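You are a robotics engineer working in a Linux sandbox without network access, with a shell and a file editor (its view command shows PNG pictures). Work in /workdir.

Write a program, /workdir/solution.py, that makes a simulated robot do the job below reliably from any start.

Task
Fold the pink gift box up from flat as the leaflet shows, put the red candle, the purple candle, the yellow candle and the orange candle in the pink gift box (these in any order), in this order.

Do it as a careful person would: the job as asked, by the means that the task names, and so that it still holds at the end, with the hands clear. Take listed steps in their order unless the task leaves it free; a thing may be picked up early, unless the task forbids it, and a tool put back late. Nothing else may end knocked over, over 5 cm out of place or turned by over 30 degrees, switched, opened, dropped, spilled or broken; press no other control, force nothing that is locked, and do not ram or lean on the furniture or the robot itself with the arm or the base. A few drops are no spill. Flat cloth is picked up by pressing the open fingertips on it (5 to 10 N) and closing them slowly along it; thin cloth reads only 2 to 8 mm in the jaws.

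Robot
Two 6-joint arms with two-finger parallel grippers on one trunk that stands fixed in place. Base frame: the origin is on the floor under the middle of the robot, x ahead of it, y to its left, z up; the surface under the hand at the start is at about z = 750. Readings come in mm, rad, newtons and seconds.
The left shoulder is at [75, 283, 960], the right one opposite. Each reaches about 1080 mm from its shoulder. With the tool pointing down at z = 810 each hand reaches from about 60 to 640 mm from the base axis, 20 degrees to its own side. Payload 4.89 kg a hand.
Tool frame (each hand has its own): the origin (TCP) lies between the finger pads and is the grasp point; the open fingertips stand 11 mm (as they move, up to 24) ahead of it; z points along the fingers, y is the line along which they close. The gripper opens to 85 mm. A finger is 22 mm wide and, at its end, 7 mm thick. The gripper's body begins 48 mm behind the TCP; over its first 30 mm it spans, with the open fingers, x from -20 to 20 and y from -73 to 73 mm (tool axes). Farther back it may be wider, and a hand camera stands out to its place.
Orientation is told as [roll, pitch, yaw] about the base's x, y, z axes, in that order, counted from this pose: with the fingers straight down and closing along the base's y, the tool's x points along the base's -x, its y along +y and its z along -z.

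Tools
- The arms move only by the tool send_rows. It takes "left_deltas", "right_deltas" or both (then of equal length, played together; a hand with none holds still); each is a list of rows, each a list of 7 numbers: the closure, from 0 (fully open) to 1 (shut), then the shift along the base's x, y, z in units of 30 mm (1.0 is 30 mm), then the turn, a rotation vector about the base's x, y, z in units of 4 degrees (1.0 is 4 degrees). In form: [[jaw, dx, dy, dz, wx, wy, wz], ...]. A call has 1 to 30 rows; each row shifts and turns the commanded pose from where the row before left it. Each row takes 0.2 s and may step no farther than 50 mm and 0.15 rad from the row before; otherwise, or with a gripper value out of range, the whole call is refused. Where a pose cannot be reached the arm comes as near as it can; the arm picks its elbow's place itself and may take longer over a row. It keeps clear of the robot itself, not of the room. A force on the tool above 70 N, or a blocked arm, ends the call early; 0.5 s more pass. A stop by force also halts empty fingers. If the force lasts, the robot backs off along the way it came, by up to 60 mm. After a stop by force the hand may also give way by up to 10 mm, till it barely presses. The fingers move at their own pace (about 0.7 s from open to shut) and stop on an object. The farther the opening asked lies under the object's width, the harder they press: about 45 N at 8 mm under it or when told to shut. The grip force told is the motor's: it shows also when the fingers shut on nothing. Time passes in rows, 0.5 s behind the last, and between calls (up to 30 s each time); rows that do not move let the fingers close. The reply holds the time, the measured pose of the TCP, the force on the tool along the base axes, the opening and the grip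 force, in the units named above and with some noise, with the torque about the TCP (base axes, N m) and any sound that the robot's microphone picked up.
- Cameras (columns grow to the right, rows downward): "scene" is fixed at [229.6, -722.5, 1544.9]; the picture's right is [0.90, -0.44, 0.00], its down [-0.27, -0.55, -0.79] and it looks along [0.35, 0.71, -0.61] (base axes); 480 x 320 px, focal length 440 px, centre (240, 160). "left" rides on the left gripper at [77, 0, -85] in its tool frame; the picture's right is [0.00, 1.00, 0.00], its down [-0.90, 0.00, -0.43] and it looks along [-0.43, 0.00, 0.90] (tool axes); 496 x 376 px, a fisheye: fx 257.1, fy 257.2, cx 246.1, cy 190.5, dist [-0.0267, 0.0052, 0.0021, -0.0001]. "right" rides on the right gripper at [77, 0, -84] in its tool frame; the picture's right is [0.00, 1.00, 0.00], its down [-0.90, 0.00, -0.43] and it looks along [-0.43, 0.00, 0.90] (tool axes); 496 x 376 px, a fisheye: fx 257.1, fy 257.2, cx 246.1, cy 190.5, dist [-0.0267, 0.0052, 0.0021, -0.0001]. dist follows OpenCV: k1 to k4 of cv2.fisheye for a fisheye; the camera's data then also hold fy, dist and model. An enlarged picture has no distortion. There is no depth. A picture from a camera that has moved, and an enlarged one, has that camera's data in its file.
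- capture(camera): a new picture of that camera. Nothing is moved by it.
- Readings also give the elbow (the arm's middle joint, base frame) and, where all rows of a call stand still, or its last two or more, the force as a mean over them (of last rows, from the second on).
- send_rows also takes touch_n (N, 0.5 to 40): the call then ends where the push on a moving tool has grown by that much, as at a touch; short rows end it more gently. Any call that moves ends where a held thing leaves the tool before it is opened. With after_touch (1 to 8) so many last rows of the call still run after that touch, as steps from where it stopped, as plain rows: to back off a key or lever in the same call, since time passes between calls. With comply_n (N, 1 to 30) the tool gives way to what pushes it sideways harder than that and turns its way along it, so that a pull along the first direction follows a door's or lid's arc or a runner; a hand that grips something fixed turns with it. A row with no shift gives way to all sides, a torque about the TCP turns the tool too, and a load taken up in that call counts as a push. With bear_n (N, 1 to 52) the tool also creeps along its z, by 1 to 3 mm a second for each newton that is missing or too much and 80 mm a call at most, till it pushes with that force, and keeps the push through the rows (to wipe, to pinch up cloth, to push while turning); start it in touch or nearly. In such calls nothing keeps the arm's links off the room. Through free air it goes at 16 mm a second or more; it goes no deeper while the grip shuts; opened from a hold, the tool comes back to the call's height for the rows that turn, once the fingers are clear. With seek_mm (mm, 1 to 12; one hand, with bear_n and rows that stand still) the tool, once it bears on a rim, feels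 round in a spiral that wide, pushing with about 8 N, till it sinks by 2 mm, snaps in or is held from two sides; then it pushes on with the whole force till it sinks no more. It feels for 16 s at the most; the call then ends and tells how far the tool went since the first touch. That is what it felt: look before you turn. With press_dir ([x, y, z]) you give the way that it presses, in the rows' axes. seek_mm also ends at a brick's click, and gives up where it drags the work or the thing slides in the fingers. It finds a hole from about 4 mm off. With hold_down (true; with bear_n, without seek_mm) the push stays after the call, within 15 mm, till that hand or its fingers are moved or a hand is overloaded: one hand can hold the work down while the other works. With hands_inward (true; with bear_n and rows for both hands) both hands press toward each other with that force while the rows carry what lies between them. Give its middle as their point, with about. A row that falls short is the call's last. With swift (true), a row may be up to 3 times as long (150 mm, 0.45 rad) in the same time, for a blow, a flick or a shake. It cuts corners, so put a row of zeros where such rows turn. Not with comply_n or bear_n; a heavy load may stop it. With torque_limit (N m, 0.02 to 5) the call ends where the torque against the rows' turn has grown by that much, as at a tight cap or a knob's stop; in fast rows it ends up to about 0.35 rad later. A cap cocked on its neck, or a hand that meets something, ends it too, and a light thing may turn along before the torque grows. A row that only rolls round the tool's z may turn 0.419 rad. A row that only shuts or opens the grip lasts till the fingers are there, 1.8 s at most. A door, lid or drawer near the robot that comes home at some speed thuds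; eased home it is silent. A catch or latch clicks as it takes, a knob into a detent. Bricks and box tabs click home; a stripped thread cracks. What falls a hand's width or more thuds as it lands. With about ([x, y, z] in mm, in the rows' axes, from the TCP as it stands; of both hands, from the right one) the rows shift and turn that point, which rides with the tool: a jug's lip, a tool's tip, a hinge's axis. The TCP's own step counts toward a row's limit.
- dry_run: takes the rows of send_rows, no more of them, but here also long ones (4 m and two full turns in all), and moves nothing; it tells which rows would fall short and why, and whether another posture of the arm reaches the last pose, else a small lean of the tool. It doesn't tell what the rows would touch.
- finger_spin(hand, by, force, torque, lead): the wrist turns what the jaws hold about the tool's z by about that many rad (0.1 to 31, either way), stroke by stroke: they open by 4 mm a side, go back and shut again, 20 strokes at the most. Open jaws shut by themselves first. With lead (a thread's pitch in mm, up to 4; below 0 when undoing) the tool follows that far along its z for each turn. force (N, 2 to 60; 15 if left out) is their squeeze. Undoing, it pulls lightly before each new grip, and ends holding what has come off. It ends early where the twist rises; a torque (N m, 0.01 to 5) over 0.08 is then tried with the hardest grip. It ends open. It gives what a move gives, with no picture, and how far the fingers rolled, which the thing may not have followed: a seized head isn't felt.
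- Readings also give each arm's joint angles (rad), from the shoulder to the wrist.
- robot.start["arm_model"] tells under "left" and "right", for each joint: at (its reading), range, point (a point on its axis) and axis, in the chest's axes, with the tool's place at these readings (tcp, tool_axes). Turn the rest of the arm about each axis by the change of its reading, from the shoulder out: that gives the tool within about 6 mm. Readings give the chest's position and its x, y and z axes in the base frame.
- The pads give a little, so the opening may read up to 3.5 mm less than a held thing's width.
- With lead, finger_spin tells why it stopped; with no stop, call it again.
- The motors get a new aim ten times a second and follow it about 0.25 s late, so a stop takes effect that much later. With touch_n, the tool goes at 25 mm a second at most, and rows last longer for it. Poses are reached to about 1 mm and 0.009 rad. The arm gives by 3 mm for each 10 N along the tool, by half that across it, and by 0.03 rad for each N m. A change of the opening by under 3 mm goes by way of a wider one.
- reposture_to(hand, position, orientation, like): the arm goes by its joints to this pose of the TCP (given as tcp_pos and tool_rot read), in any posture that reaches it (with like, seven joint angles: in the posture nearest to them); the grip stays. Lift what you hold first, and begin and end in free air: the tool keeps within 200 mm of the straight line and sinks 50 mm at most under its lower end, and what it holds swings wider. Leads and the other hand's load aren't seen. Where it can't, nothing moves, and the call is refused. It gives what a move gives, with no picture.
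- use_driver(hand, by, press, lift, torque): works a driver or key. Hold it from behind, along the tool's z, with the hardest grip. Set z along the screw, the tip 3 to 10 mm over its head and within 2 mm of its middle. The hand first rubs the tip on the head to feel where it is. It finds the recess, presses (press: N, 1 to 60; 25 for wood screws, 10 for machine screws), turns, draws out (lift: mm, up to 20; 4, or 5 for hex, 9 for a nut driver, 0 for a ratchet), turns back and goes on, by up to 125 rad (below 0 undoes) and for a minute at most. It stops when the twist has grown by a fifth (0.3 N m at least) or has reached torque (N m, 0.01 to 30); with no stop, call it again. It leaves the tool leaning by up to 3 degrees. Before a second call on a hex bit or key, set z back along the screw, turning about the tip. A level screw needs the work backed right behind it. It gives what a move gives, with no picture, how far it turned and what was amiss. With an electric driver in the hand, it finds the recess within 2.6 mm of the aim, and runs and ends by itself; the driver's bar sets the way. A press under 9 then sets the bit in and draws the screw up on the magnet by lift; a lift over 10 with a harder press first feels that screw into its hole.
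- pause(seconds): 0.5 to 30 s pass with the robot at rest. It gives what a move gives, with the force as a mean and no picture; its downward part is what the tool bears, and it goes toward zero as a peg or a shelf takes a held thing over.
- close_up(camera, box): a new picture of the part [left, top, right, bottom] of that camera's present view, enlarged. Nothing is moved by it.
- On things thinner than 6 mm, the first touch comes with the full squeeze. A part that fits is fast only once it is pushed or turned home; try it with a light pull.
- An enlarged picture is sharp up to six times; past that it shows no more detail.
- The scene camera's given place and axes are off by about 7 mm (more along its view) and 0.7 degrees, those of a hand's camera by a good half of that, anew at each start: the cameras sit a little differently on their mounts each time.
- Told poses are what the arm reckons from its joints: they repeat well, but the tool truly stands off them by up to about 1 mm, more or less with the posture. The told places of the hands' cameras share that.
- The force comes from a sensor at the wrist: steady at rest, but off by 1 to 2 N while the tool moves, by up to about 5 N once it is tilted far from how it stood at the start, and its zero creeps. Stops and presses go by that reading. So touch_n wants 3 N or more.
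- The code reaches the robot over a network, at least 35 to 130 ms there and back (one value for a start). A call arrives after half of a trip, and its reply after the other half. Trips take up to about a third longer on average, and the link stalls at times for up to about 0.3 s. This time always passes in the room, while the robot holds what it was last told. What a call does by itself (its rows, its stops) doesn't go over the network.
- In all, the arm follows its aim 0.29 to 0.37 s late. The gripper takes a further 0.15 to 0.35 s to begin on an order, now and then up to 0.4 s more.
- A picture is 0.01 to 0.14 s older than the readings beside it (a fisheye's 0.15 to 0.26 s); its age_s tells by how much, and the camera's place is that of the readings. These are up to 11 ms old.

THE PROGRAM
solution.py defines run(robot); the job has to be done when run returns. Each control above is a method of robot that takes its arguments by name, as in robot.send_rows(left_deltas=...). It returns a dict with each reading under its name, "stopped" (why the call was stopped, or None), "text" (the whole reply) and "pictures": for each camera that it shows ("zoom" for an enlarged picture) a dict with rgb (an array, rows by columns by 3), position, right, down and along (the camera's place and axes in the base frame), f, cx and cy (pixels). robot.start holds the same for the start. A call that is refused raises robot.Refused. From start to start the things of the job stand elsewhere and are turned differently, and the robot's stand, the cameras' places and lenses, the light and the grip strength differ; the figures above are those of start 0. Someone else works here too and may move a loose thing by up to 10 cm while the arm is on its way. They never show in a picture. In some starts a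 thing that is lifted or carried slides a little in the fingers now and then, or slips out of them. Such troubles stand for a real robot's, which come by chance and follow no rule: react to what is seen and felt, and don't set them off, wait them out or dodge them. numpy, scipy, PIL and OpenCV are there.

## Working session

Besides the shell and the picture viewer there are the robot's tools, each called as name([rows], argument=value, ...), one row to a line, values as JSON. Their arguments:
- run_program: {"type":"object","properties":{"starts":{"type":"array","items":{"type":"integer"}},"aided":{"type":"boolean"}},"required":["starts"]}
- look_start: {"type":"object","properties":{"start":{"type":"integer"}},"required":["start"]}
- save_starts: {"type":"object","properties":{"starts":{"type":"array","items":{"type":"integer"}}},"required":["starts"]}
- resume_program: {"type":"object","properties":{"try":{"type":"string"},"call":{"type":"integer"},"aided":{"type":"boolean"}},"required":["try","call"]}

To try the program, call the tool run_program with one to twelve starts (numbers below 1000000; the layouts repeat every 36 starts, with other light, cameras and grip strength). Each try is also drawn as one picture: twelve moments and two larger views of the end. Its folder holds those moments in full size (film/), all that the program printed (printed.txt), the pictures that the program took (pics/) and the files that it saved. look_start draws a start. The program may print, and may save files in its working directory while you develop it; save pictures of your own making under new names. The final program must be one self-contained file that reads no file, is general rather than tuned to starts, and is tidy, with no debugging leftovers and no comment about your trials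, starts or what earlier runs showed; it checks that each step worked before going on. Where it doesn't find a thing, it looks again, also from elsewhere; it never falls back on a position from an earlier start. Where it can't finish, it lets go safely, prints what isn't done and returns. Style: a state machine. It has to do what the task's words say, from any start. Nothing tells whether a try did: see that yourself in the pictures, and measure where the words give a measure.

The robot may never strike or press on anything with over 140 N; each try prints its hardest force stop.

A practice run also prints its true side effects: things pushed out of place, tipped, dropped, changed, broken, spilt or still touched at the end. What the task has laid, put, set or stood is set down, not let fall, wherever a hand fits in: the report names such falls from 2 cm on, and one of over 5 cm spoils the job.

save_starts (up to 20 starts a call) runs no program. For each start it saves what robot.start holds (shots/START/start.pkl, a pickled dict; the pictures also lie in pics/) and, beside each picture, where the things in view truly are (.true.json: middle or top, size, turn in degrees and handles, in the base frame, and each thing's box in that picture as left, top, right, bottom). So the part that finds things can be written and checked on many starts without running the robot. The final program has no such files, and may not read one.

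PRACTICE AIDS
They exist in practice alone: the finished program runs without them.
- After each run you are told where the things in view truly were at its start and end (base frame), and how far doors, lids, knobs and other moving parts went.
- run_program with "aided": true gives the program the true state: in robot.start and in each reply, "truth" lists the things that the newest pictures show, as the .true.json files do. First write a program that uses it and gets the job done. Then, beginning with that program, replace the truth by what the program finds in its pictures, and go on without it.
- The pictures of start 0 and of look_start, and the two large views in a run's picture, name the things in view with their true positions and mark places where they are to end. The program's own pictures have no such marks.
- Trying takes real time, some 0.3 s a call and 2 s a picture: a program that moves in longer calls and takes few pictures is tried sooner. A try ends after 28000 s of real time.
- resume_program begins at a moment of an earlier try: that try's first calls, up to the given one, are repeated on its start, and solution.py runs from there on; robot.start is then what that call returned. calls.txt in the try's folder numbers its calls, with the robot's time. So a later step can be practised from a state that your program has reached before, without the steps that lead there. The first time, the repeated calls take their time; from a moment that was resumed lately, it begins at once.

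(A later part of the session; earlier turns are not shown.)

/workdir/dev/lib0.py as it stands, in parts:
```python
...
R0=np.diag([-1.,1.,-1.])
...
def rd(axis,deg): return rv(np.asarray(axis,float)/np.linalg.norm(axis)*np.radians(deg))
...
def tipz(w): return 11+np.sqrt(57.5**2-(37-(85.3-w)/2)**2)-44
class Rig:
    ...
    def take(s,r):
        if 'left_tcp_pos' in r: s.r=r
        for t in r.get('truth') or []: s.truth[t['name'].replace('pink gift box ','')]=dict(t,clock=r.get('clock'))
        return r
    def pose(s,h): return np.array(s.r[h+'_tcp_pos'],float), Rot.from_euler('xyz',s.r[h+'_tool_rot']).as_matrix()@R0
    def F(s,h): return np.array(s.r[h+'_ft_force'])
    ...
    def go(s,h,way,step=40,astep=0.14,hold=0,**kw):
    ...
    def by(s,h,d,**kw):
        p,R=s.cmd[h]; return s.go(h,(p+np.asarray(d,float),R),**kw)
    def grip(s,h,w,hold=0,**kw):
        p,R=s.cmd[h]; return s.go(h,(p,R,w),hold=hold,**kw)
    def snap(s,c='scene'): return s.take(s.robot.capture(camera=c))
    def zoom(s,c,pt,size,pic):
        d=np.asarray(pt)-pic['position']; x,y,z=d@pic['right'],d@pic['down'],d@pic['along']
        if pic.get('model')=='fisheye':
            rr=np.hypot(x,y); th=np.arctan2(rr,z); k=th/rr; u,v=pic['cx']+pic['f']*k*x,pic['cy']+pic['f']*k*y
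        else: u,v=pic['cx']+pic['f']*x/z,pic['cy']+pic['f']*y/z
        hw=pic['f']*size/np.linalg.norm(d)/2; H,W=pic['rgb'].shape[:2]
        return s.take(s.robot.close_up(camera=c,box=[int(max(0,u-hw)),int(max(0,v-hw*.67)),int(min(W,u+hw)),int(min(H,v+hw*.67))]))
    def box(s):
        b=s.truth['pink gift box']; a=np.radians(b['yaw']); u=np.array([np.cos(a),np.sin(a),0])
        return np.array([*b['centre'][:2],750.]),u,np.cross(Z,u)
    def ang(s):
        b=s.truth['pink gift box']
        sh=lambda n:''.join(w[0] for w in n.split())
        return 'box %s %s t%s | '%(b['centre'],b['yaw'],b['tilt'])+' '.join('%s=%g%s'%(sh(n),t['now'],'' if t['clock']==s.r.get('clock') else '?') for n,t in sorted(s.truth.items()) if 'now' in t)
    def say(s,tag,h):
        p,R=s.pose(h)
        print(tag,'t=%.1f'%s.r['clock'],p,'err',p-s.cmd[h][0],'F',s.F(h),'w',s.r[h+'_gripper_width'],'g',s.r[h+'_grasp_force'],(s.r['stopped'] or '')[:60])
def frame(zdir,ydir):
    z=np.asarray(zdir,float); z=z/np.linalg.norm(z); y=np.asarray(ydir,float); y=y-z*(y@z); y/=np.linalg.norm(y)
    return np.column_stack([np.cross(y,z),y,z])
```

run_program(starts=[6], aided=true)

```text
start 6: the program ran to its end; ended at 36 s after 18 calls; force stops 0; side effects: gift box is still touched; picture: runs/008_start6/film.png
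truly, at the start (base frame, mm): pink gift box middle [598.0, 263.0, 751.0], turned -92.0 degrees; red candle middle [516.0, 489.0, 769.0], turned 12.0 degrees; pink gift box inside top [602.0, 263.0, 753.0], turned -92.0 degrees; purple candle middle [749.0, 429.0, 769.0], turned -78.0 degrees; yellow candle middle [533.0, -81.0, 769.0], turned 114.0 degrees; orange candle middle [635.0, -108.0, 769.0], turned 7.0 degrees; pink gift box left front ear middle [511.0, 391.0, 751.0], turned to 0.0 degrees (shut 90.0, open 0.0); pink gift box front wall middle [505.0, 267.0, 751.0], turned to 0.0 degrees (shut 90.0, open 0.0); pink gift box right inner wall middle [591.0, 79.0, 751.0], turned to 0.0 degrees (shut 90.0, open 0.0); pink gift box right wall top middle [592.0, 109.0, 751.0], turned to 0.0 degrees (shut 90.0, open 0.0); pink gift box left outer wall middle [603.0, 388.0, 751.0], turned to 0.0 degrees (shut 90.0, open 0.0); pink gift box left wall top middle [604.0, 418.0, 751.0], turned to 0.0 degrees (shut 90.0, open 0.0); pink gift box left inner wall middle [606.0, 447.0, 751.0], turned to 0.0 degrees (shut 90.0, open 0.0); pink gift box right outer wall middle [593.0, 139.0, 751.0], turned to 0.0 degrees (shut 90.0, open 0.0); green t-shirt middle [559.0, -324.0, 781.0], its own corners (two of the hem, then the upper outer ends) [[531.0, -358.0, 752.0], [542.0, -300.0, 751.0], [527.0, -238.0, 751.0], [596.0, -372.0, 751.0]], the middle of its top edge [579.0, -260.0, 769.0], 20% lying open; pink gift box right back ear middle [685.0, 135.0, 751.0], turned to 0.0 degrees (shut 90.0, open 0.0)
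truly, at the end (base frame, mm): pink gift box middle [603.0, 264.0, 751.0], turned -92.0 degrees; red candle middle [516.0, 489.0, 769.0], turned 12.0 degrees; pink gift box inside top [607.0, 264.0, 753.0], turned -92.0 degrees; purple candle middle [749.0, 429.0, 769.0], turned -78.0 degrees; yellow candle middle [533.0, -81.0, 769.0], turned 114.0 degrees; orange candle middle [635.0, -108.0, 769.0], turned 7.0 degrees; pink gift box back wall middle [696.0, 261.0, 751.0], turned to 0.1 degrees (shut 90.0, open 0.0); pink gift box front wall middle [512.0, 268.0, 762.0], turned to 23.6 degrees (shut 90.0, open 0.0); pink gift box right outer wall middle [598.0, 139.0, 752.0], turned to 0.0 degrees (shut 90.0, open 0.0); pink gift box right back ear middle [690.0, 136.0, 752.0], turned to 0.0 degrees (shut 90.0, open 0.0); pink gift box right front ear middle [509.0, 143.0, 762.0], turned to 0.0 degrees (shut 90.0, open 0.0); pink gift box left front ear middle [518.0, 392.0, 762.0], turned to 0.0 degrees (shut 90.0, open 0.0); pink gift box left outer wall middle [608.0, 389.0, 752.0], turned to 0.0 degrees (shut 90.0, open 0.0); pink gift box right wall top middle [597.0, 109.0, 752.0], turned to -0.0 degrees (shut 90.0, open 0.0); pink gift box left back ear middle [699.0, 385.0, 752.0], turned to 0.0 degrees (shut 90.0, open 0.0); pink gift box left wall top middle [609.0, 419.0, 752.0], turned to -0.0 degrees (shut 90.0, open 0.0)
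truly, parts that move: pink gift box left front ear turns from 90 (shut) to 0 (open) degrees: 0 at the start, 0 to 0 on the way, 0 at the end; pink gift box front wall turns from 90 (shut) to 0 (open) degrees: 0 at the start, 0 to 53 on the way, 23.6 at the end; pink gift box right inner wall turns from 90 (shut) to 0 (open) degrees: 0 at the start, 0 to 0 on the way, -0 at the end; pink gift box right wall top turns from 90 (shut) to 0 (open) degrees: 0 at the start, 0 to 0 on the way, -0 at the end; pink gift box left outer wall turns from 90 (shut) to 0 (open) degrees: 0 at the start, 0 to 0 on the way, 0 at the end; pink gift box left wall top turns from 90 (shut) to 0 (open) degrees: 0 at the start, 0 to 0 on the way, -0 at the end; pink gift box left inner wall turns from 90 (shut) to 0 (open) degrees: 0 at the start, 0 to 0 on the way, 0 at the end; pink gift box right outer wall turns from 90 (shut) to 0 (open) degrees: 0 at the start, 0 to 0 on the way, 0 at the end
hold t=5.2 [638.1 247.8 773.8] err [0. 0. 0.] F [-8.6 -7.1 39.9] w 0.0 g 20.6 
down t=10.3 [466.8 268.  774.1] err [0. 0. 0.] F [1.4 1.3 3.5] w 0.0 g 23.0 
up t=11.4 [466.9 268.  774.1] err [ 0.1  0.  -1.2] F [-0.7  0.5  1.3] w 0.0 g 22.2 
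edge t=13.9 [470.7 268.  774.1] err [0. 0. 0.] F [-16.8   2.9   5.2] w 0.0 g 18.1 
v -127.39694976304341
4 [-14.8   2.4  -0.5] 1.2 M 46 [601. 264. 750.] [ 0.7 -0.1  1.3]
8 [-15.8   1.6  -0.5] 5.1 M 99 [602. 264. 750.] [ 1.5 -0.2  4.9]
12 [-16.7   1.7  -0.9] 9.4 M 193 [602. 264. 750.] [2.4 0.  8.6]
16 [-17.5   1.2  -1.3] 12.8 M 277 [602. 264. 750.] [ 3.1 -0.3 11.7]
20 [-17.7   1.6  -0.6] 17.5 M 314 [602. 264. 750.] [ 4.2  0.1 16. ]
25 [-17.6   1.5   0.8] 22.4 M 322 [603. 264. 750.] [ 6.2  0.  20.1]
30 [-17.6   1.1   3.1] 28.6 M 304 [603. 264. 750.] [ 8.6 -0.3 25.3]
40 [-15.5   0.6   6.9] 41.1 M 265 [603. 264. 750.] [14.8 -0.5 34.9]
50 [-13.7   0.4   9.6] 53.0 M 276 [603. 264. 750.] [22.8 -0.8 42.5]
box [603.0, 264.0, 751.0] -92.0 t0 | bw=0.1 fw=23.6 lbe=0 lfe=0 liw=0? low=0 lwt=-0 rbe=0 rfe=0 riw=-0? row=0 rwt=-0
box [603.0, 264.0, 751.0] -92.0 t0 | bw=0.1 fw=23.6 lbe=0 lfe=0 liw=0? low=0 lwt=-0 rbe=0 rfe=0 riw=-0? row=0 rwt=-0
```

```bash
cd /workdir/dev; cat > top.py <<'E'
import numpy as np,pickle,cv2,sys
def project(pic,P):
    d=P-pic['position']; x,y,z=d@pic['right'],d@pic['down'],d@pic['along']
    if pic.get('model')=='fisheye':
        r=np.hypot(x,y)+1e-9; t=np.arctan2(r,z); k=pic['dist']; td=t*(1+k[0]*t**2+k[1]*t**4+k[2]*t**6+k[3]*t**8)
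        return pic['cx']+pic['f']*td*x/r,pic['cy']+pic['fy']*td*y/r
    z=np.maximum(z,1e-3)
    return pic['cx']+pic['f']*x/z,pic['cy']+pic['f']*y/z
if __name__=='__main__':
  out=[]
  for s in map(int,sys.argv[1:]):
    st=pickle.load(open(f'/workdir/shots/{s}/start.pkl','rb'))
    X,Y=np.meshgrid(np.arange(1400,-50,-2.5),np.arange(900,-1100,-2.5),indexing='ij')
    P=np.stack([X,Y,X*0+750],-1); pic=st['pictures']['scene']; u,v=project(pic,P)
    im=cv2.remap(pic['rgb'],u.astype('f'),v.astype('f'),cv2.INTER_LINEAR)
    px=lambda x,y:(int((900-y)/2.5),int((1400-x)/2.5))
    for x in range(0,1400,200): cv2.line(im,px(x,900),px(x,-1100),(0,255,0),1); cv2.putText(im,str(x),px(x,900),0,.4,(255,255,0))
    for y in range(-1000,900,200): cv2.line(im,px(0,y),px(1400,y),(0,255,0),1); cv2.putText(im,str(y),px(1370,y),0,.4,(255,255,0))
    for y in (420,-420): cv2.circle(im,px(60,y),5,(255,0,0),-1); cv2.circle(im,px(60,y),int(900/2.5),(255,0,0),1)
    out.append(im)
  W=np.vstack([np.hstack(out[i:i+2]) for i in range(0,len(out),2)])
  cv2.imwrite('/tmp/a.png',W[...,::-1])
E
python3 top.py 16 19 2 13
```

```text
(no output)
```

View /tmp/a.png

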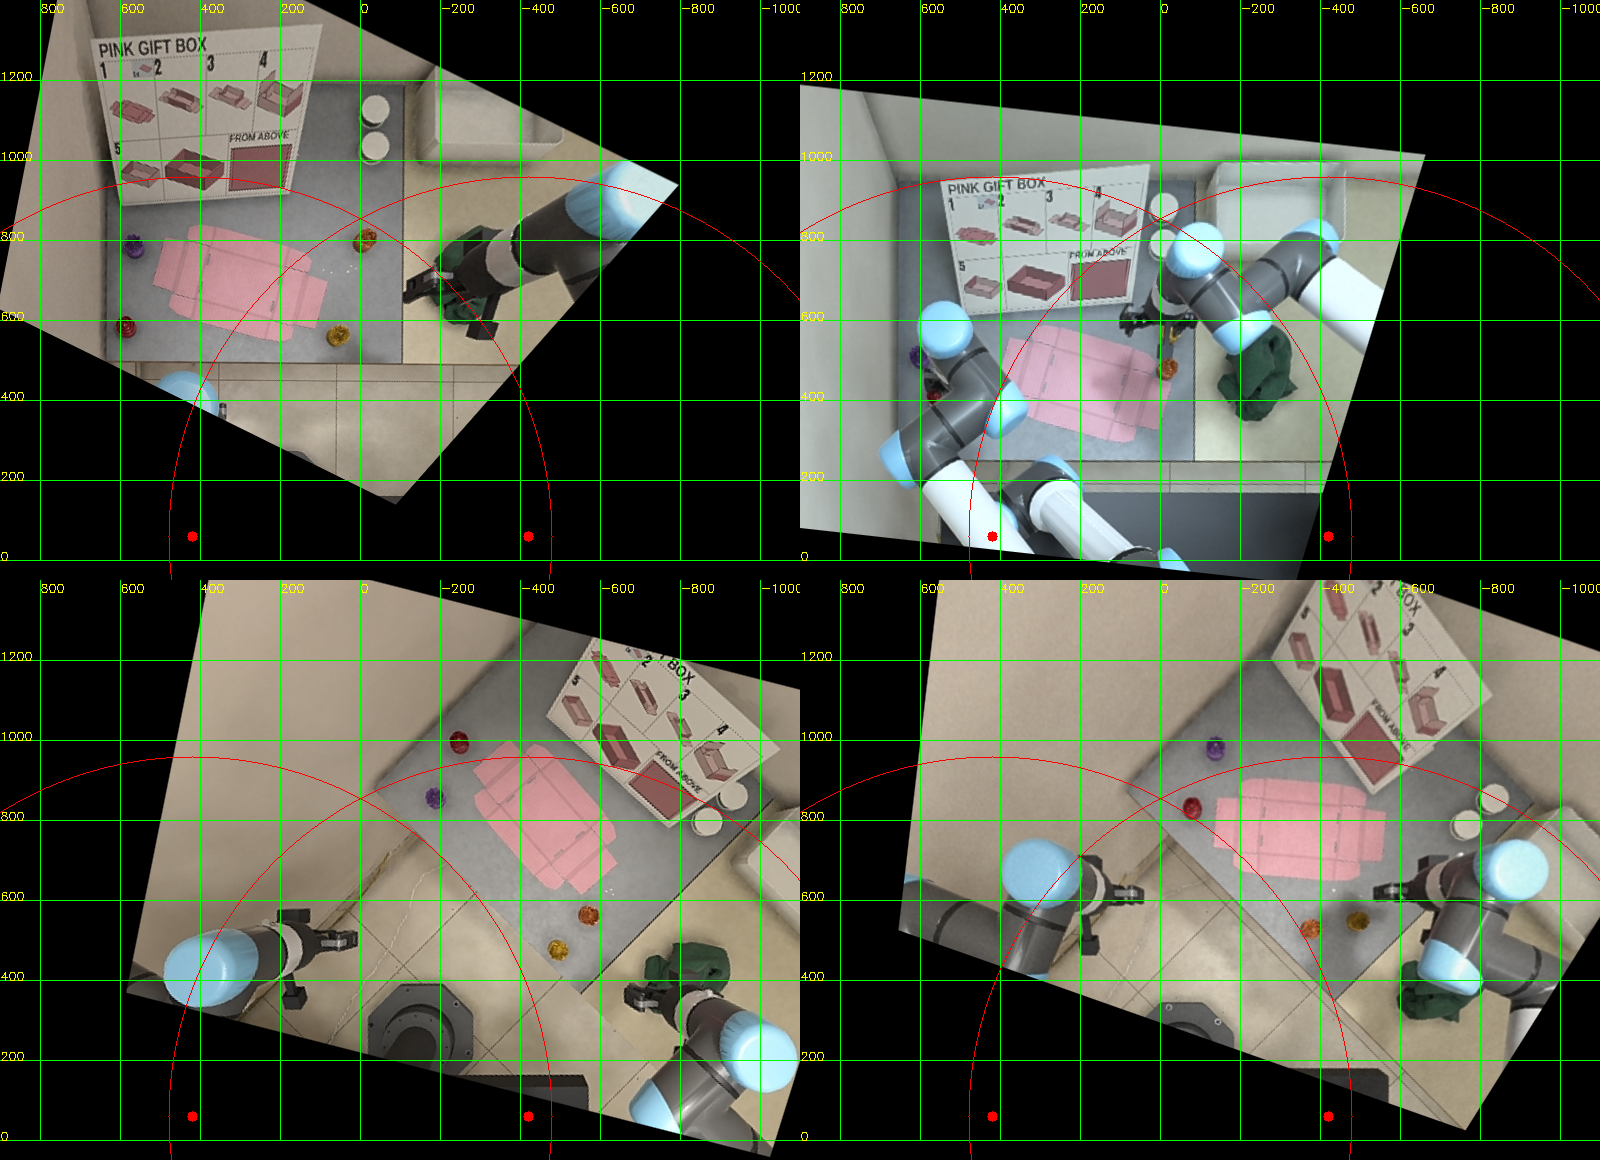

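```bash
cd /workdir/dev; cat > e3.py <<'E'
def lean(n,th,s=1):
    """hand whose top leans by th degrees toward n; tool y = s*n when upright"""
    return rd(np.cross(Z,n),th)@frame(-Z,s*n)
def byA(P,n,th,w,s=1):
    R=lean(n,th,s); return (P-R@np.array([0,s*(w/2+7),tipz(w)]),R,w)
def rep(g,h,tag,name):
    t=g.truth[name]
    print(tag,'F',g.F(h),'w',g.r[h+'_gripper_width'],'g',g.r[h+'_grasp_force'],'ang',t['now'],'' if t['clock']==g.r['clock'] else '?',g.truth['pink gift box']['centre'],g.truth['pink gift box']['yaw'],(g.r['stopped'] or '')[:50])
def run(robot):
    g=Rig(robot); c,u,v=g.box(); h='right'
    n=-v if v[0]<0 else v; name='back wall' if v[0]<0 else 'front wall'
    s=-1
    o=c-66.5*n
    w=82; d=31
    P=o+d*n+2.8*Z
    p,R,_=byA(P,n,-2.2,w,s)
    g.go(h,[(p+80*Z,R,w),(p+2*Z,R,w)],hold=1); print(g.r['right_joint angles'])
    D=[0,0,-1]
    g.grip(h,w,hold=4,bear_n=20,press_dir=D); rep(g,h,'press',name)
    cur=byA(P,n,-2.2,w,s)
    for th,w in [(-2.2,78.5),(-2.2,75),(3,75),(8,75),(13,71.8),(18,71.8),(23,68.6),(28,68.6),(33,65.4),(38,62)]:
        nx=byA(P,n,th,w,s)
        g.go(h,(g.cmd[h][0]+nx[0]-cur[0],nx[1]@cur[1].T@g.cmd[h][1],w),astep=.04,step=3,hold=3,bear_n=20,press_dir=D); cur=nx
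        pp,RR=g.pose(h); ww=g.r[h+'_gripper_width']; A=pp+RR@np.array([0,s*(ww/2+7),tipz(ww)])
        rep(g,h,'%g %g A(%.1f %.1f) th %.1f'%(th,w,(A-o)@n,A[2]-750,np.degrees(np.arcsin(-RR[:,2]@n))),name)
    g.snap()
    p,R=g.cmd[h]
    g.go(h,(p-8*R[:,2],R,85),hold=3); g.by(h,[0,0,60]); rep(g,h,'free',name)
E
cat lib0.py e3.py > ../solution.py
```

```text
(no output)
```

run_program(starts=[11], aided=true)

```text
start 11: the program ran to its end; ended at 25 s after 15 calls; force stops 0; side effects: none; picture: runs/009_start11/film.png
truly, at the start (base frame, mm): pink gift box middle [667.0, -354.0, 751.0], turned 54.0 degrees; red candle middle [873.0, -170.0, 769.0], turned 131.0 degrees; pink gift box inside top [663.0, -352.0, 753.0], turned 54.0 degrees; purple candle middle [924.0, -265.0, 769.0], turned -32.0 degrees; yellow candle middle [449.0, -502.0, 769.0], turned -9.0 degrees; orange candle middle [500.0, -633.0, 769.0], turned 72.0 degrees; pink gift box right back ear middle [666.0, -200.0, 751.0], turned to 0.0 degrees (shut 90.0, open 0.0); green t-shirt middle [308.0, -766.0, 781.0], its own corners (two of the hem, then the upper outer ends) [[264.0, -770.0, 752.0], [313.0, -737.0, 751.0], [346.0, -683.0, 751.0], [300.0, -826.0, 751.0]], the middle of its top edge [367.0, -734.0, 769.0], 20% lying open; pink gift box left inner wall middle [557.0, -503.0, 751.0], turned to 0.0 degrees (shut 90.0, open 0.0); pink gift box back wall middle [592.0, -299.0, 751.0], turned to 0.0 degrees (shut 90.0, open 0.0); pink gift box left wall top middle [575.0, -479.0, 751.0], turned to 0.0 degrees (shut 90.0, open 0.0); pink gift box left outer wall middle [592.0, -455.0, 751.0], turned to 0.0 degrees (shut 90.0, open 0.0); pink gift box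 left front ear middle [667.0, -509.0, 751.0], turned to 0.0 degrees (shut 90.0, open 0.0); pink gift box left back ear middle [519.0, -400.0, 751.0], turned to 0.0 degrees (shut 90.0, open 0.0); pink gift box right outer wall middle [741.0, -254.0, 751.0], turned to 0.0 degrees (shut 90.0, open 0.0); pink gift box right wall top middle [758.0, -230.0, 751.0], turned to 0.0 degrees (shut 90.0, open 0.0)
truly, at the end (base frame, mm): pink gift box middle [684.0, -366.0, 751.0], turned 53.0 degrees; red candle middle [873.0, -170.0, 769.0], turned 131.0 degrees; pink gift box inside top [681.0, -364.0, 753.0], turned 53.0 degrees; purple candle middle [924.0, -265.0, 769.0], turned -32.0 degrees; yellow candle middle [449.0, -502.0, 769.0], turned -9.0 degrees; orange candle middle [500.0, -633.0, 769.0], turned 72.0 degrees; pink gift box back wall middle [609.0, -310.0, 752.0], turned to 0.1 degrees (shut 90.0, open 0.0); pink gift box left back ear middle [536.0, -411.0, 752.0], turned to 0.1 degrees (shut 90.0, open 0.0); pink gift box right back ear middle [684.0, -211.0, 752.0], turned to 0.2 degrees (shut 90.0, open 0.0); pink gift box left outer wall middle [609.0, -466.0, 752.0], turned to 0.1 degrees (shut 90.0, open 0.0); pink gift box right outer wall middle [758.0, -266.0, 752.0], turned to 0.1 degrees (shut 90.0, open 0.0); pink gift box front wall middle [759.0, -421.0, 752.0], turned to 0.1 degrees (shut 90.0, open 0.0); pink gift box left wall top middle [592.0, -490.0, 752.0], turned to 0.0 degrees (shut 90.0, open 0.0); pink gift box right wall top middle [776.0, -242.0, 752.0], turned to -0.0 degrees (shut 90.0, open 0.0); pink gift box left inner wall middle [574.0, -514.0, 752.0], turned to 0.0 degrees (shut 90.0, open 0.0); pink gift box right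 inner wall middle [793.0, -218.0, 752.0], turned to -0.0 degrees (shut 90.0, open 0.0)
truly, parts that move: pink gift box right back ear turns from 90 (shut) to 0 (open) degrees: 0 at the start, 0 to 0.2 on the way, 0.2 at the end; pink gift box left inner wall turns from 90 (shut) to 0 (open) degrees: 0 at the start, 0 to 0 on the way, 0 at the end; pink gift box back wall turns from 90 (shut) to 0 (open) degrees: 0 at the start, 0 to 10.3 on the way, 0.1 at the end; pink gift box left wall top turns from 90 (shut) to 0 (open) degrees: 0 at the start, 0 to 0 on the way, 0 at the end; pink gift box left outer wall turns from 90 (shut) to 0 (open) degrees: 0 at the start, 0 to 0.4 on the way, 0.1 at the end; pink gift box left front ear turns from 90 (shut) to 0 (open) degrees: 0 at the start, 0 to 0 on the way, 0 at the end; pink gift box left back ear turns from 90 (shut) to 0 (open) degrees: 0 at the start, 0 to 0.1 on the way, 0.1 at the end; pink gift box right outer wall turns from 90 (shut) to 0 (open) degrees: 0 at the start, 0 to 0.3 on the way, 0.1 at the end
[-0.026, 0.515, 0.0, 2.035, 2.581, 1.59, -0.972]
press F [-3.1 -1.6 18.3] w 84.4 g 8.9 ang 0.0  [667.0, -354.0, 751.0] 54.0 
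-2.2 78.5 A(31.9 2.9) th -1.8 F [-4.7  0.7 20.8] w 81.3 g 11.1 ang 0.0  [666.0, -354.0, 751.0] 54.0 
-2.2 75 A(31.6 2.7) th -1.8 F [-6.7  0.3 20.6] w 77.7 g 11.2 ang 0.0  [667.0, -354.0, 751.0] 54.0 
3 75 A(33.9 1.6) th 1.6 F [-5.2  2.4 19.9] w 78.8 g 17.5 ang 3.9  [668.0, -355.0, 751.0] 54.0 
8 75 A(34.8 0.4) th 6.2 F [-4.1  3.3 21.4] w 79.2 g 19.8 ang 10.3  [668.0, -355.0, 751.0] 54.0 
13 71.8 A(35.4 -2.4) th 9.2 F [-0.6 -0.3  2.7] w 72.5 g 0.0 ang 0.1  [668.0, -355.0, 752.0] 54.0 stopped in row 4 (right hand): the held thing left
18 71.8 A(39.0 -15.1) th 14.3 F [ 2.4 -4.6 12.2] w 74.8 g 5.2 ang -0.0  [664.0, -353.0, 751.0] 54.0 
23 68.6 A(35.8 -20.3) th 19.3 F [-4.4  1.7 19.3] w 70.8 g 2.6 ang -0.0  [665.0, -353.0, 751.0] 54.0 
28 68.6 A(37.6 -19.0) th 20.6 F [ 0.  -0.9  4.4] w 70.3 g 0.1 ang 0.0  [667.0, -354.0, 751.0] 54.0 stopped in row 4 (right hand): the held thing left
33 65.4 A(38.8 -18.3) th 23.7 F [-7.4  3.2 21.7] w 67.2 g 0.1 ang 0.0  [669.0, -355.0, 751.0] 53.0 
38 62 A(38.0 -15.8) th 28.9 F [-7.1  3.7 22.3] w 63.2 g 0.0 ang 0.0  [670.0, -356.0, 751.0] 53.0 
free F [ 1.4 -1.2  1. ] w 85.3 g 0.0 ang 0.1  [684.0, -366.0, 751.0] 53.0
```

```bash
cd /workdir; ls runs/009_start11/film; python3 -c "
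from PIL import Image
print(Image.open('runs/009_start11/film.png').size, Image.open('runs/009_start11/film/'+sorted(__import__('os').listdir('runs/009_start11/film'))[5]).size)"
```

```text
00_0s.png
01_5s.png
02_5s.png
03_11s.png
04_11s.png
05_16s.png
06_16s.png
07_21s.png
08_21s.png
09_23s.png
10_23s.png
11_25s.png
(1280, 1000) (640, 400)
```

View /workdir/runs/009_start11/film.png

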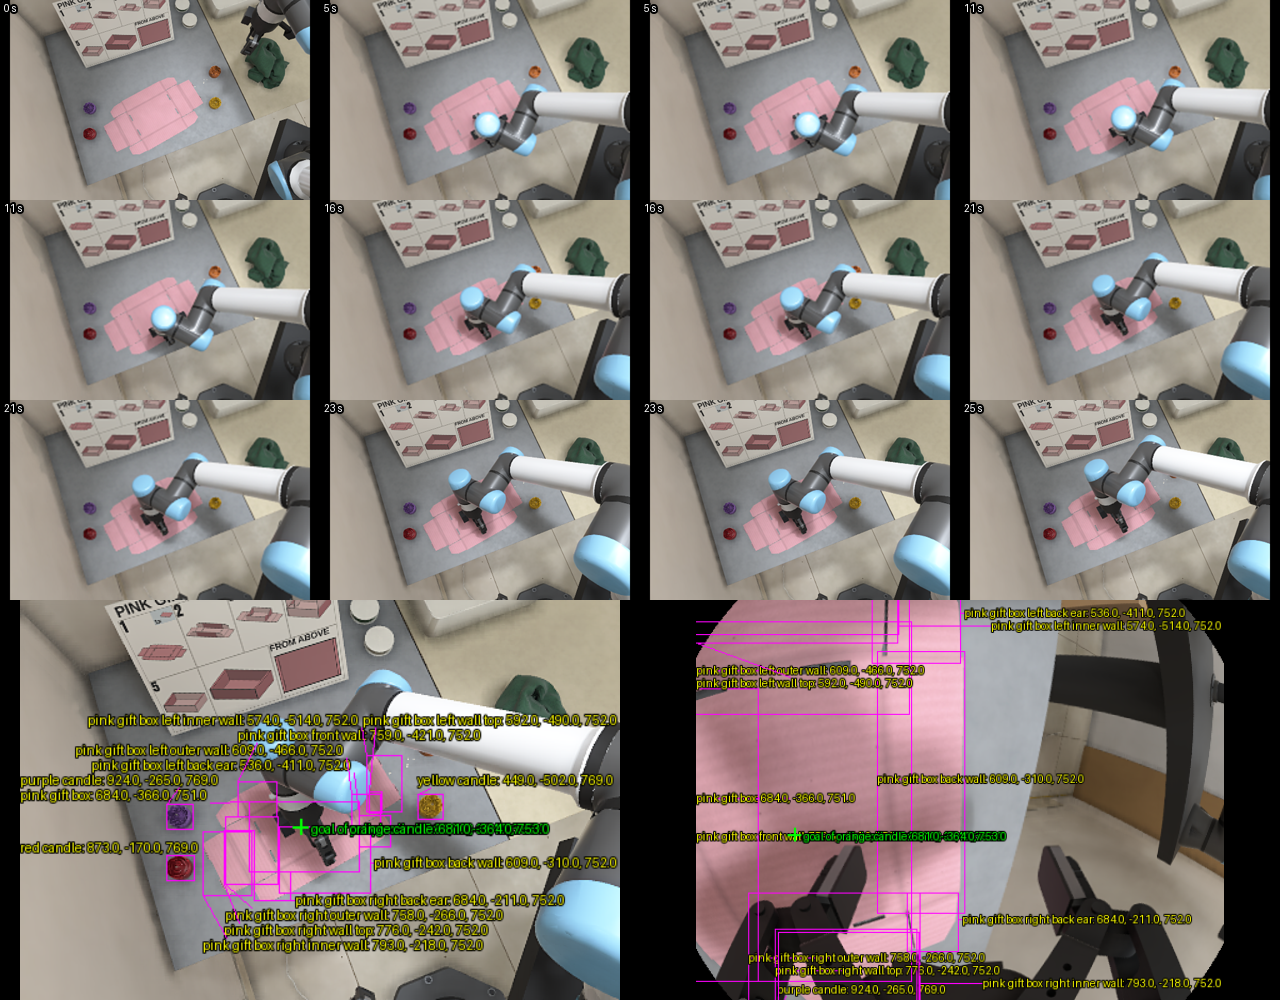

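```bash
cd /workdir/dev; cat > e4.py <<'E'
def run(robot):
    g=Rig(robot); c,u,v=g.box(); h='right'
    R=frame(-Z,v)
    g.go(h,[(c+90*Z,R,0),(c+28*Z,R,0)],hold=2)
    for N,d in [(3,u),(3,-u),(8,u),(8,-u),(8,v),(8,-v),(20,u),(20,-u)]:
        g.grip(h,0,hold=4,bear_n=N); c0=g.box()[0]; p0=g.pose(h)[0]; F0=g.F(h)
        g.by(h,30*d,step=3,bear_n=N)
        print(N,'F0',F0@d,'F %.1f %.1f'%(g.F(h)@d,g.F(h)[2]),'hand %.1f box %.1f'%((g.pose(h)[0]-p0)@d,(g.box()[0]-c0)@d),g.truth['pink gift box']['yaw'])
    g.by(h,[0,0,20])
    g.go(h,[(c+150*v+50*Z,R,0),(c+150*v+26*Z,R,0)])
    g.grip(h,0,hold=4,bear_n=10); g.by(h,30*u,step=3,bear_n=10); print('table',g.F(h)@u,g.F(h)[2])
    g.by(h,[0,0,20])
    c,u,v=g.box()
    g.go(h,[(c+60*Z,R,30),(c+28*Z,R,30)],hold=2)
    for N,d in [(3,u),(3,-u),(6,v),(6,-v)]:
        g.grip(h,30,hold=4,bear_n=N); c0=g.box()[0]; p0=g.pose(h)[0]; F0=g.F(h)
        g.by(h,30*d,step=3,bear_n=N)
        print('open',N,'F0',F0@d,'F %.1f %.1f'%(g.F(h)@d,g.F(h)[2]),'hand %.1f box %.1f'%((g.pose(h)[0]-p0)@d,(g.box()[0]-c0)@d),g.truth['pink gift box']['yaw'],g.pose(h)[0][2])
    g.by(h,[0,0,20])
E
cat lib0.py e4.py > ../solution.py
```

```text
(no output)
```

run_program(starts=[11], aided=true)

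```text
start 11: the program ran to its end; ended at 70 s after 32 calls; force stops 1, the hardest at 70 N; side effects: none; picture: runs/010_start11/film.png
truly, at the start (base frame, mm): pink gift box middle [667.0, -354.0, 751.0], turned 54.0 degrees; red candle middle [873.0, -170.0, 769.0], turned 131.0 degrees; pink gift box inside top [663.0, -352.0, 753.0], turned 54.0 degrees; purple candle middle [924.0, -265.0, 769.0], turned -32.0 degrees; yellow candle middle [449.0, -502.0, 769.0], turned -9.0 degrees; orange candle middle [500.0, -633.0, 769.0], turned 72.0 degrees; pink gift box right back ear middle [666.0, -200.0, 751.0], turned to 0.0 degrees (shut 90.0, open 0.0); green t-shirt middle [308.0, -766.0, 781.0], its own corners (two of the hem, then the upper outer ends) [[264.0, -770.0, 752.0], [313.0, -737.0, 751.0], [346.0, -683.0, 751.0], [300.0, -826.0, 751.0]], the middle of its top edge [367.0, -734.0, 769.0], 20% lying open; pink gift box left inner wall middle [557.0, -503.0, 751.0], turned to 0.0 degrees (shut 90.0, open 0.0); pink gift box back wall middle [592.0, -299.0, 751.0], turned to 0.0 degrees (shut 90.0, open 0.0); pink gift box left wall top middle [575.0, -479.0, 751.0], turned to 0.0 degrees (shut 90.0, open 0.0); pink gift box left outer wall middle [592.0, -455.0, 751.0], turned to 0.0 degrees (shut 90.0, open 0.0); pink gift box left front ear middle [667.0, -509.0, 751.0], turned to 0.0 degrees (shut 90.0, open 0.0); pink gift box left back ear middle [519.0, -400.0, 751.0], turned to 0.0 degrees (shut 90.0, open 0.0); pink gift box right outer wall middle [741.0, -254.0, 751.0], turned to 0.0 degrees (shut 90.0, open 0.0); pink gift box right wall top middle [758.0, -230.0, 751.0], turned to 0.0 degrees (shut 90.0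, open 0.0)
truly, at the end (base frame, mm): pink gift box middle [681.0, -358.0, 751.0], turned 54.0 degrees; red candle middle [873.0, -170.0, 769.0], turned 131.0 degrees; pink gift box inside top [678.0, -355.0, 753.0], turned 54.0 degrees; purple candle middle [924.0, -265.0, 769.0], turned -32.0 degrees; yellow candle middle [449.0, -502.0, 769.0], turned -9.0 degrees; orange candle middle [500.0, -633.0, 769.0], turned 72.0 degrees; pink gift box front wall middle [756.0, -413.0, 752.0], turned to 0.0 degrees (shut 90.0, open 0.0); pink gift box back wall middle [606.0, -302.0, 752.0], turned to 0.1 degrees (shut 90.0, open 0.0); pink gift box right outer wall middle [755.0, -257.0, 752.0], turned to 0.0 degrees (shut 90.0, open 0.0); pink gift box left outer wall middle [607.0, -458.0, 752.0], turned to 0.2 degrees (shut 90.0, open 0.0); pink gift box right wall top middle [773.0, -233.0, 752.0], turned to -0.0 degrees (shut 90.0, open 0.0); pink gift box right front ear middle [829.0, -312.0, 752.0], turned to 0.0 degrees (shut 90.0, open 0.0); pink gift box right back ear middle [681.0, -203.0, 752.0], turned to 0.0 degrees (shut 90.0, open 0.0); pink gift box left front ear middle [681.0, -512.0, 752.0], turned to 0.0 degrees (shut 90.0, open 0.0); pink gift box left back ear middle [533.0, -404.0, 752.0], turned to 0.0 degrees (shut 90.0, open 0.0); pink gift box left wall top middle [589.0, -482.0, 752.0], turned to -0.0 degrees (shut 90.0, open 0.0)
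truly, parts that move: pink gift box right back ear turns from 90 (shut) to 0 (open) degrees: 0 at the start, 0 to 0 on the way, 0 at the end; pink gift box left inner wall turns from 90 (shut) to 0 (open) degrees: 0 at the start, 0 to 0 on the way, -0 at the end; pink gift box back wall turns from 90 (shut) to 0 (open) degrees: 0 at the start, 0 to 0.2 on the way, 0.1 at the end; pink gift box left wall top turns from 90 (shut) to 0 (open) degrees: 0 at the start, 0 to 0 on the way, -0 at the end; pink gift box left outer wall turns from 90 (shut) to 0 (open) degrees: 0 at the start, 0 to 0.4 on the way, 0.2 at the end; pink gift box left front ear turns from 90 (shut) to 0 (open) degrees: 0 at the start, 0 to 0 on the way, 0 at the end; pink gift box left back ear turns from 90 (shut) to 0 (open) degrees: 0 at the start, 0 to 0 on the way, 0 at the end; pink gift box right outer wall turns from 90 (shut) to 0 (open) degrees: 0 at the start, 0 to 0.1 on the way, 0 at the end
3 F0 -0.9998847468754419 F -1.3 0.6 hand 30.0 box 7.6 54.0
3 F0 1.8089017412503894 F 0.0 1.2 hand 29.8 box 8.0 54.0
8 F0 -0.7862440021884625 F -3.2 7.0 hand 29.5 box 14.0 54.0
8 F0 2.940875715397078 F -3.1 6.4 hand 27.9 box 11.6 54.0
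8 F0 0.07331070204199976 F -4.2 8.5 hand 28.3 box 12.8 54.0
8 F0 3.4111039172310567 F -3.1 7.8 hand 29.3 box 16.6 54.0
20 F0 -2.0199432140244187 F -7.4 18.9 hand 27.8 box 18.7 54.0
20 F0 7.101568283795597 F -7.7 19.7 hand 24.1 box 15.8 54.0
table -5.867219253981404 10.5
open 3 F0 -0.38238532297922634 F -1.5 4.4 hand 29.3 box 8.4 54.0 777.0
open 3 F0 1.434107415666658 F -0.1 0.8 hand 30.1 box 9.4 54.0 776.8
open 6 F0 1.3234915446254207 F -2.1 3.1 hand 29.9 box 10.8 54.0 776.6
open 6 F0 1.58007900177242 F -2.1 6.0 hand 28.9 box 8.6 54.0 776.6
```

```bash
cd /workdir/dev; cat > e5.py <<'E'
import pickle
def run(robot):
    g=Rig(robot)
    out=[]
    Rr=rd([1,0,0],90-25.5)@frame(-Z,[-1,0,0])
    g.go('right',(np.array([520,-150,960.]),Rr,85))
    for yaw,w in [(0,0),(90,0),(90,45)]:
        g.go('left',(np.array([520,230,900.]),rd(Z,yaw)@R0,w),hold=4)
        pic=g.snap('right')['pictures']['right']
        z=g.zoom('right',g.pose('left')[0]+75*Z,360,pic)['pictures']['zoom']
        out.append((g.pose('left'),z))
    pickle.dump(out,open('hand.pkl','wb'))
E
cat lib0.py e5.py > ../solution.py
```

```text
(no output)
```

run_program(starts=[22])

```text
start 22: the program ran to its end; ended at 13 s after 10 calls; force stops 0; side effects: none; picture: runs/011_start22/film.png
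truly, at the start (base frame, mm): pink gift box middle [790.0, 341.0, 751.0], turned 96.0 degrees; red candle middle [926.0, 596.0, 769.0], turned -149.0 degrees; pink gift box inside top [787.0, 340.0, 753.0], turned 96.0 degrees; purple candle middle [694.0, 590.0, 769.0], turned -154.0 degrees; yellow candle middle [679.0, -66.0, 769.0], turned -17.0 degrees; orange candle middle [763.0, -29.0, 769.0], turned 92.0 degrees; pink gift box right back ear middle [687.0, 455.0, 751.0], turned to 0.0 degrees (shut 90.0, open 0.0); pink gift box left back ear middle [712.0, 208.0, 751.0], turned to 0.0 degrees (shut 90.0, open 0.0); pink gift box back wall middle [698.0, 331.0, 751.0], turned to 0.0 degrees (shut 90.0, open 0.0); pink gift box right inner wall middle [772.0, 524.0, 751.0], turned to 0.0 degrees (shut 90.0, open 0.0); pink gift box left inner wall middle [809.0, 157.0, 751.0], turned to 0.0 degrees (shut 90.0, open 0.0); pink gift box right wall top middle [775.0, 495.0, 751.0], turned to 0.0 degrees (shut 90.0, open 0.0); pink gift box right outer wall middle [778.0, 465.0, 751.0], turned to 0.0 degrees (shut 90.0, open 0.0); pink gift box left wall top middle [806.0, 187.0, 751.0], turned to 0.0 degrees (shut 90.0, open 0.0); pink gift box left outer wall middle [803.0, 216.0, 751.0], turned to 0.0 degrees (shut 90.0, open 0.0); green t-shirt middle [810.0, -224.0, 781.0], its own corners (two of the hem, then the upper outer ends) [[781.0, -258.0, 752.0], [792.0, -200.0, 751.0], [777.0, -138.0, 751.0], [846.0, -272.0, 751.0]], the middle of its top edge [829.0, -160.0, 769.0], 20% lying open
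truly, at the end (base frame, mm): pink gift box middle [790.0, 341.0, 751.0], turned 96.0 degrees; red candle middle [926.0, 596.0, 769.0], turned -149.0 degrees; pink gift box inside top [787.0, 340.0, 753.0], turned 96.0 degrees; purple candle middle [694.0, 590.0, 769.0], turned -154.0 degrees; yellow candle middle [679.0, -66.0, 769.0], turned -17.0 degrees; orange candle middle [763.0, -29.0, 769.0], turned 92.0 degrees; pink gift box left back ear middle [712.0, 208.0, 751.0], turned to 0.0 degrees (shut 90.0, open 0.0); pink gift box back wall middle [698.0, 331.0, 751.0], turned to 0.0 degrees (shut 90.0, open 0.0); pink gift box right back ear middle [687.0, 455.0, 751.0], turned to 0.0 degrees (shut 90.0, open 0.0); pink gift box left outer wall middle [803.0, 216.0, 751.0], turned to 0.0 degrees (shut 90.0, open 0.0); pink gift box left wall top middle [806.0, 187.0, 751.0], turned to 0.0 degrees (shut 90.0, open 0.0); pink gift box left inner wall middle [809.0, 157.0, 751.0], turned to 0.0 degrees (shut 90.0, open 0.0); green t-shirt middle [810.0, -224.0, 781.0], its own corners (two of the hem, then the upper outer ends) [[781.0, -258.0, 752.0], [792.0, -200.0, 751.0], [777.0, -138.0, 751.0], [846.0, -272.0, 751.0]], the middle of its top edge [829.0, -160.0, 769.0], 20% lying open; pink gift box right outer wall middle [778.0, 465.0, 751.0], turned to 0.0 degrees (shut 90.0, open 0.0); pink gift box right wall top middle [775.0, 495.0, 751.0], turned to 0.0 degrees (shut 90.0, open 0.0); pink gift box left front ear middle [894.0, 226.0, 751.0], turned to 0.0 degrees (shut 90.0, open 0.0)
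truly, parts that move: pink gift box right back ear turns from 90 (shut) to 0 (open) degrees: 0 at the start, 0 to 0 on the way, 0 at the end; pink gift box left back ear turns from 90 (shut) to 0 (open) degrees: 0 at the start, 0 to 0 on the way, 0 at the end; pink gift box back wall turns from 90 (shut) to 0 (open) degrees: 0 at the start, 0 to 0 on the way, 0 at the end; pink gift box right inner wall turns from 90 (shut) to 0 (open) degrees: 0 at the start, 0 to 0 on the way, 0 at the end; pink gift box left inner wall turns from 90 (shut) to 0 (open) degrees: 0 at the start, 0 to 0 on the way, 0 at the end; pink gift box right wall top turns from 90 (shut) to 0 (open) degrees: 0 at the start, 0 to 0 on the way, 0 at the end; pink gift box right outer wall turns from 90 (shut) to 0 (open) degrees: 0 at the start, 0 to 0 on the way, 0 at the end; pink gift box left wall top turns from 90 (shut) to 0 (open) degrees: 0 at the start, 0 to 0 on the way, 0 at the end
```

```bash
cd /workdir/dev; python3 - <<'E'
import pickle,glob,numpy as np,cv2
from top import project
out=pickle.load(open(glob.glob('/workdir/runs/011*/**/hand.pkl',recursive=True)[0],'rb'))
ims=[]
for i,((p,R),pic) in enumerate(out):
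    ax=R[:,0] if i==0 else R[:,1]
    A,B=np.meshgrid(np.arange(-120,120,.4),np.arange(-200,40,.4))
    P=p+A[...,None]*ax+B[...,None]*R[:,2]; u,v=project(pic,P)
    im=cv2.remap(pic['rgb'],u.astype('f'),v.astype('f'),cv2.INTER_CUBIC); im=(255*(im/255.)**.6).astype('uint8')
    for a in range(-100,120,20): cv2.line(im,(int((a+120)/.4),0),(int((a+120)/.4),600),(0,200,0),1); cv2.putText(im,str(a),(int((a+120)/.4),12),0,.4,(255,0,0))
    for b in range(-180,40,20): cv2.line(im,(0,int((b+200)/.4)),(600,int((b+200)/.4)),(0,200,0),1); cv2.putText(im,str(b),(0,int((b+200)/.4)),0,.4,(255,0,0))
    ims.append(im)
cv2.imwrite('/tmp/a.png',np.hstack(ims)[...,::-1])
E
```

```text
(no output)
```

View /tmp/a.png

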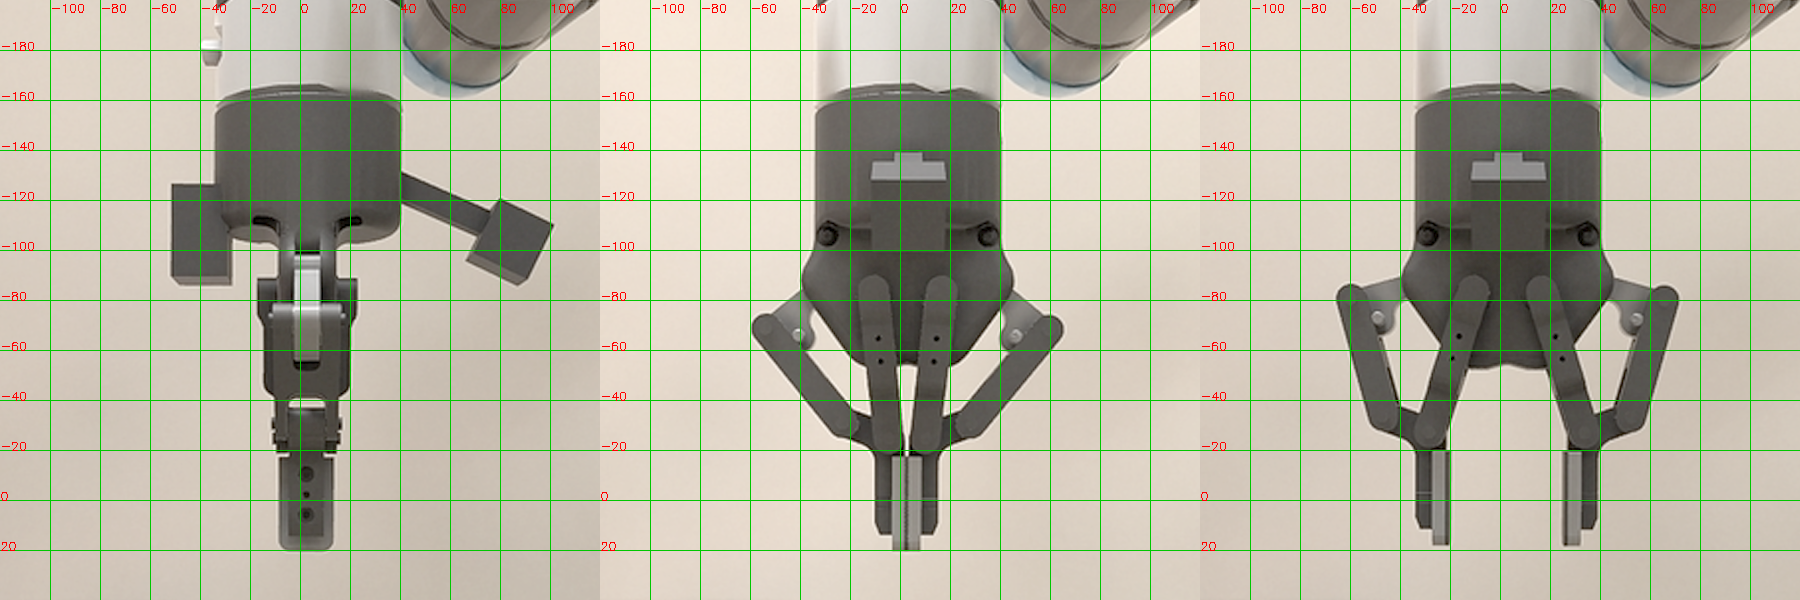

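```bash
cd /workdir/dev; cat >> lib0.py <<'E'
def unit(a): a=np.asarray(a,float); return a/np.linalg.norm(a)
def fx(zdir,xdir):
    z=unit(zdir); x=unit(np.asarray(xdir)-z*(np.asarray(xdir)@z)); return np.column_stack([x,np.cross(z,x),z])
def tp(T,R,w=0): return (np.asarray(T)-R[:,2]*tipz(w),R,w)
def tilt(d,deg): return rd(np.cross(Z,d),deg)
def sync(g,h):
    g.take(g.robot.send_rows(**{h+'_deltas':[[float(g.jaw[h]),0,0,0,0,0,0]]})); g.cmd[h]=g.pose(h)
def cs(a): return np.cos(np.radians(a)),np.sin(np.radians(a))
def st(g,h,tag):
    print(tag,'F',g.F(h),g.ang(),(g.r['stopped'] or '')[:70])
    for l in g.r['text'].split('\n'):
        if 'click' in l or 'sound' in l or 'hear' in l or 'short' in l: print('   >>',l)
def hold(g,H,T,d,leandeg,N):
    R=tilt(d,leandeg)@fx(-Z,-d)
    T=T+(2.8+11*cs(leandeg)[1])*Z
    g.go(H,tp(T+80*Z,R)); g.go(H,tp(T+4*Z,R),step=15,hold=1)
    g.grip(H,0,hold=6,bear_n=N,hold_down=True,press_dir=[0,0,-1]); g.say('hold',H)
E
cat > e6.py <<'E'
def wall(g,h,n,du,final=120):
    c,u,v=g.box(); n=v*np.sign(v@n); o=c-66.5*n+du+1.4*Z
    R=fx(-Z,-n)
    at=lambda a,r: o-r*cs(a)[0]*n+r*cs(a)[1]*Z
    E=at(0,53.4)-11*n
    g.go(h,tp(E-4*n+70*Z,R)); g.go(h,tp(E-4*n+3*Z,R),step=15,hold=1)
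    g.by(h,[0,0,-7],step=1,touch_n=3); z0=g.pose(h)[0][2]-24.2; print('table',z0)
    g.by(h,[0,0,.5]); 
    g.grip(h,0,hold=7,bear_n=18,press_dir=list(n)); g.say('edge',h); print((g.pose(h)[0]-o)@n+11)
    p=g.cmd[h][0]
    g.go(h,[(p+at(a,53.4)-at(0,53.4),R) for a in range(3,25,3)],bear_n=18,press_dir=list(unit(o-at(12,53)))); st(g,h,'lift1')
    p=g.cmd[h][0]
    g.go(h,[(p+at(a,53.4)-at(24,53.4),R) for a in range(28,53,4)],bear_n=16,press_dir=list(unit(o-at(38,53)))); st(g,h,'lift2')
    g.by(h,-36*n,step=10); sync(g,h); st(g,h,'free')
    c,u,v=g.box(); n=v*np.sign(v@n); o=c-66.5*n+du+1.4*Z
    g.go(h,tp(o-(56+11)*n+2*Z,R),step=15)
    way=[tp(o-(a+11)*n+b*Z,R) for a,b in [(49,2),(35,20),(20,32),(2,39)]]
    g.go(h,way,step=5); st(g,h,'90')
    g.go(h,[tp(at(a,42)-(11+1.4)*n,R) for a in range(95,final+1,5)],step=5,hold=1); st(g,h,'over')
    g.by(h,-35*n+10*Z,step=10); g.by(h,40*Z); st(g,h,'done')
def run(robot):
    g=Rig(robot); c,u,v=g.box(); h='left'; H='right'
    u=u*np.sign(u[1]); v=np.cross(Z,u)
    hold(g,H,c-45*u,-u,35,40)
    wall(g,h,v,45*u)
    g.snap('right')
    g.by(h,60*Z)
    g.go(h,tp(c+70*u+170*Z,fx(-Z,u*-1)))
    wall(g,h,-v,45*u)
    g.snap('right')
E
cat lib0.py e6.py > ../solution.py
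```

```text
(no output)
```

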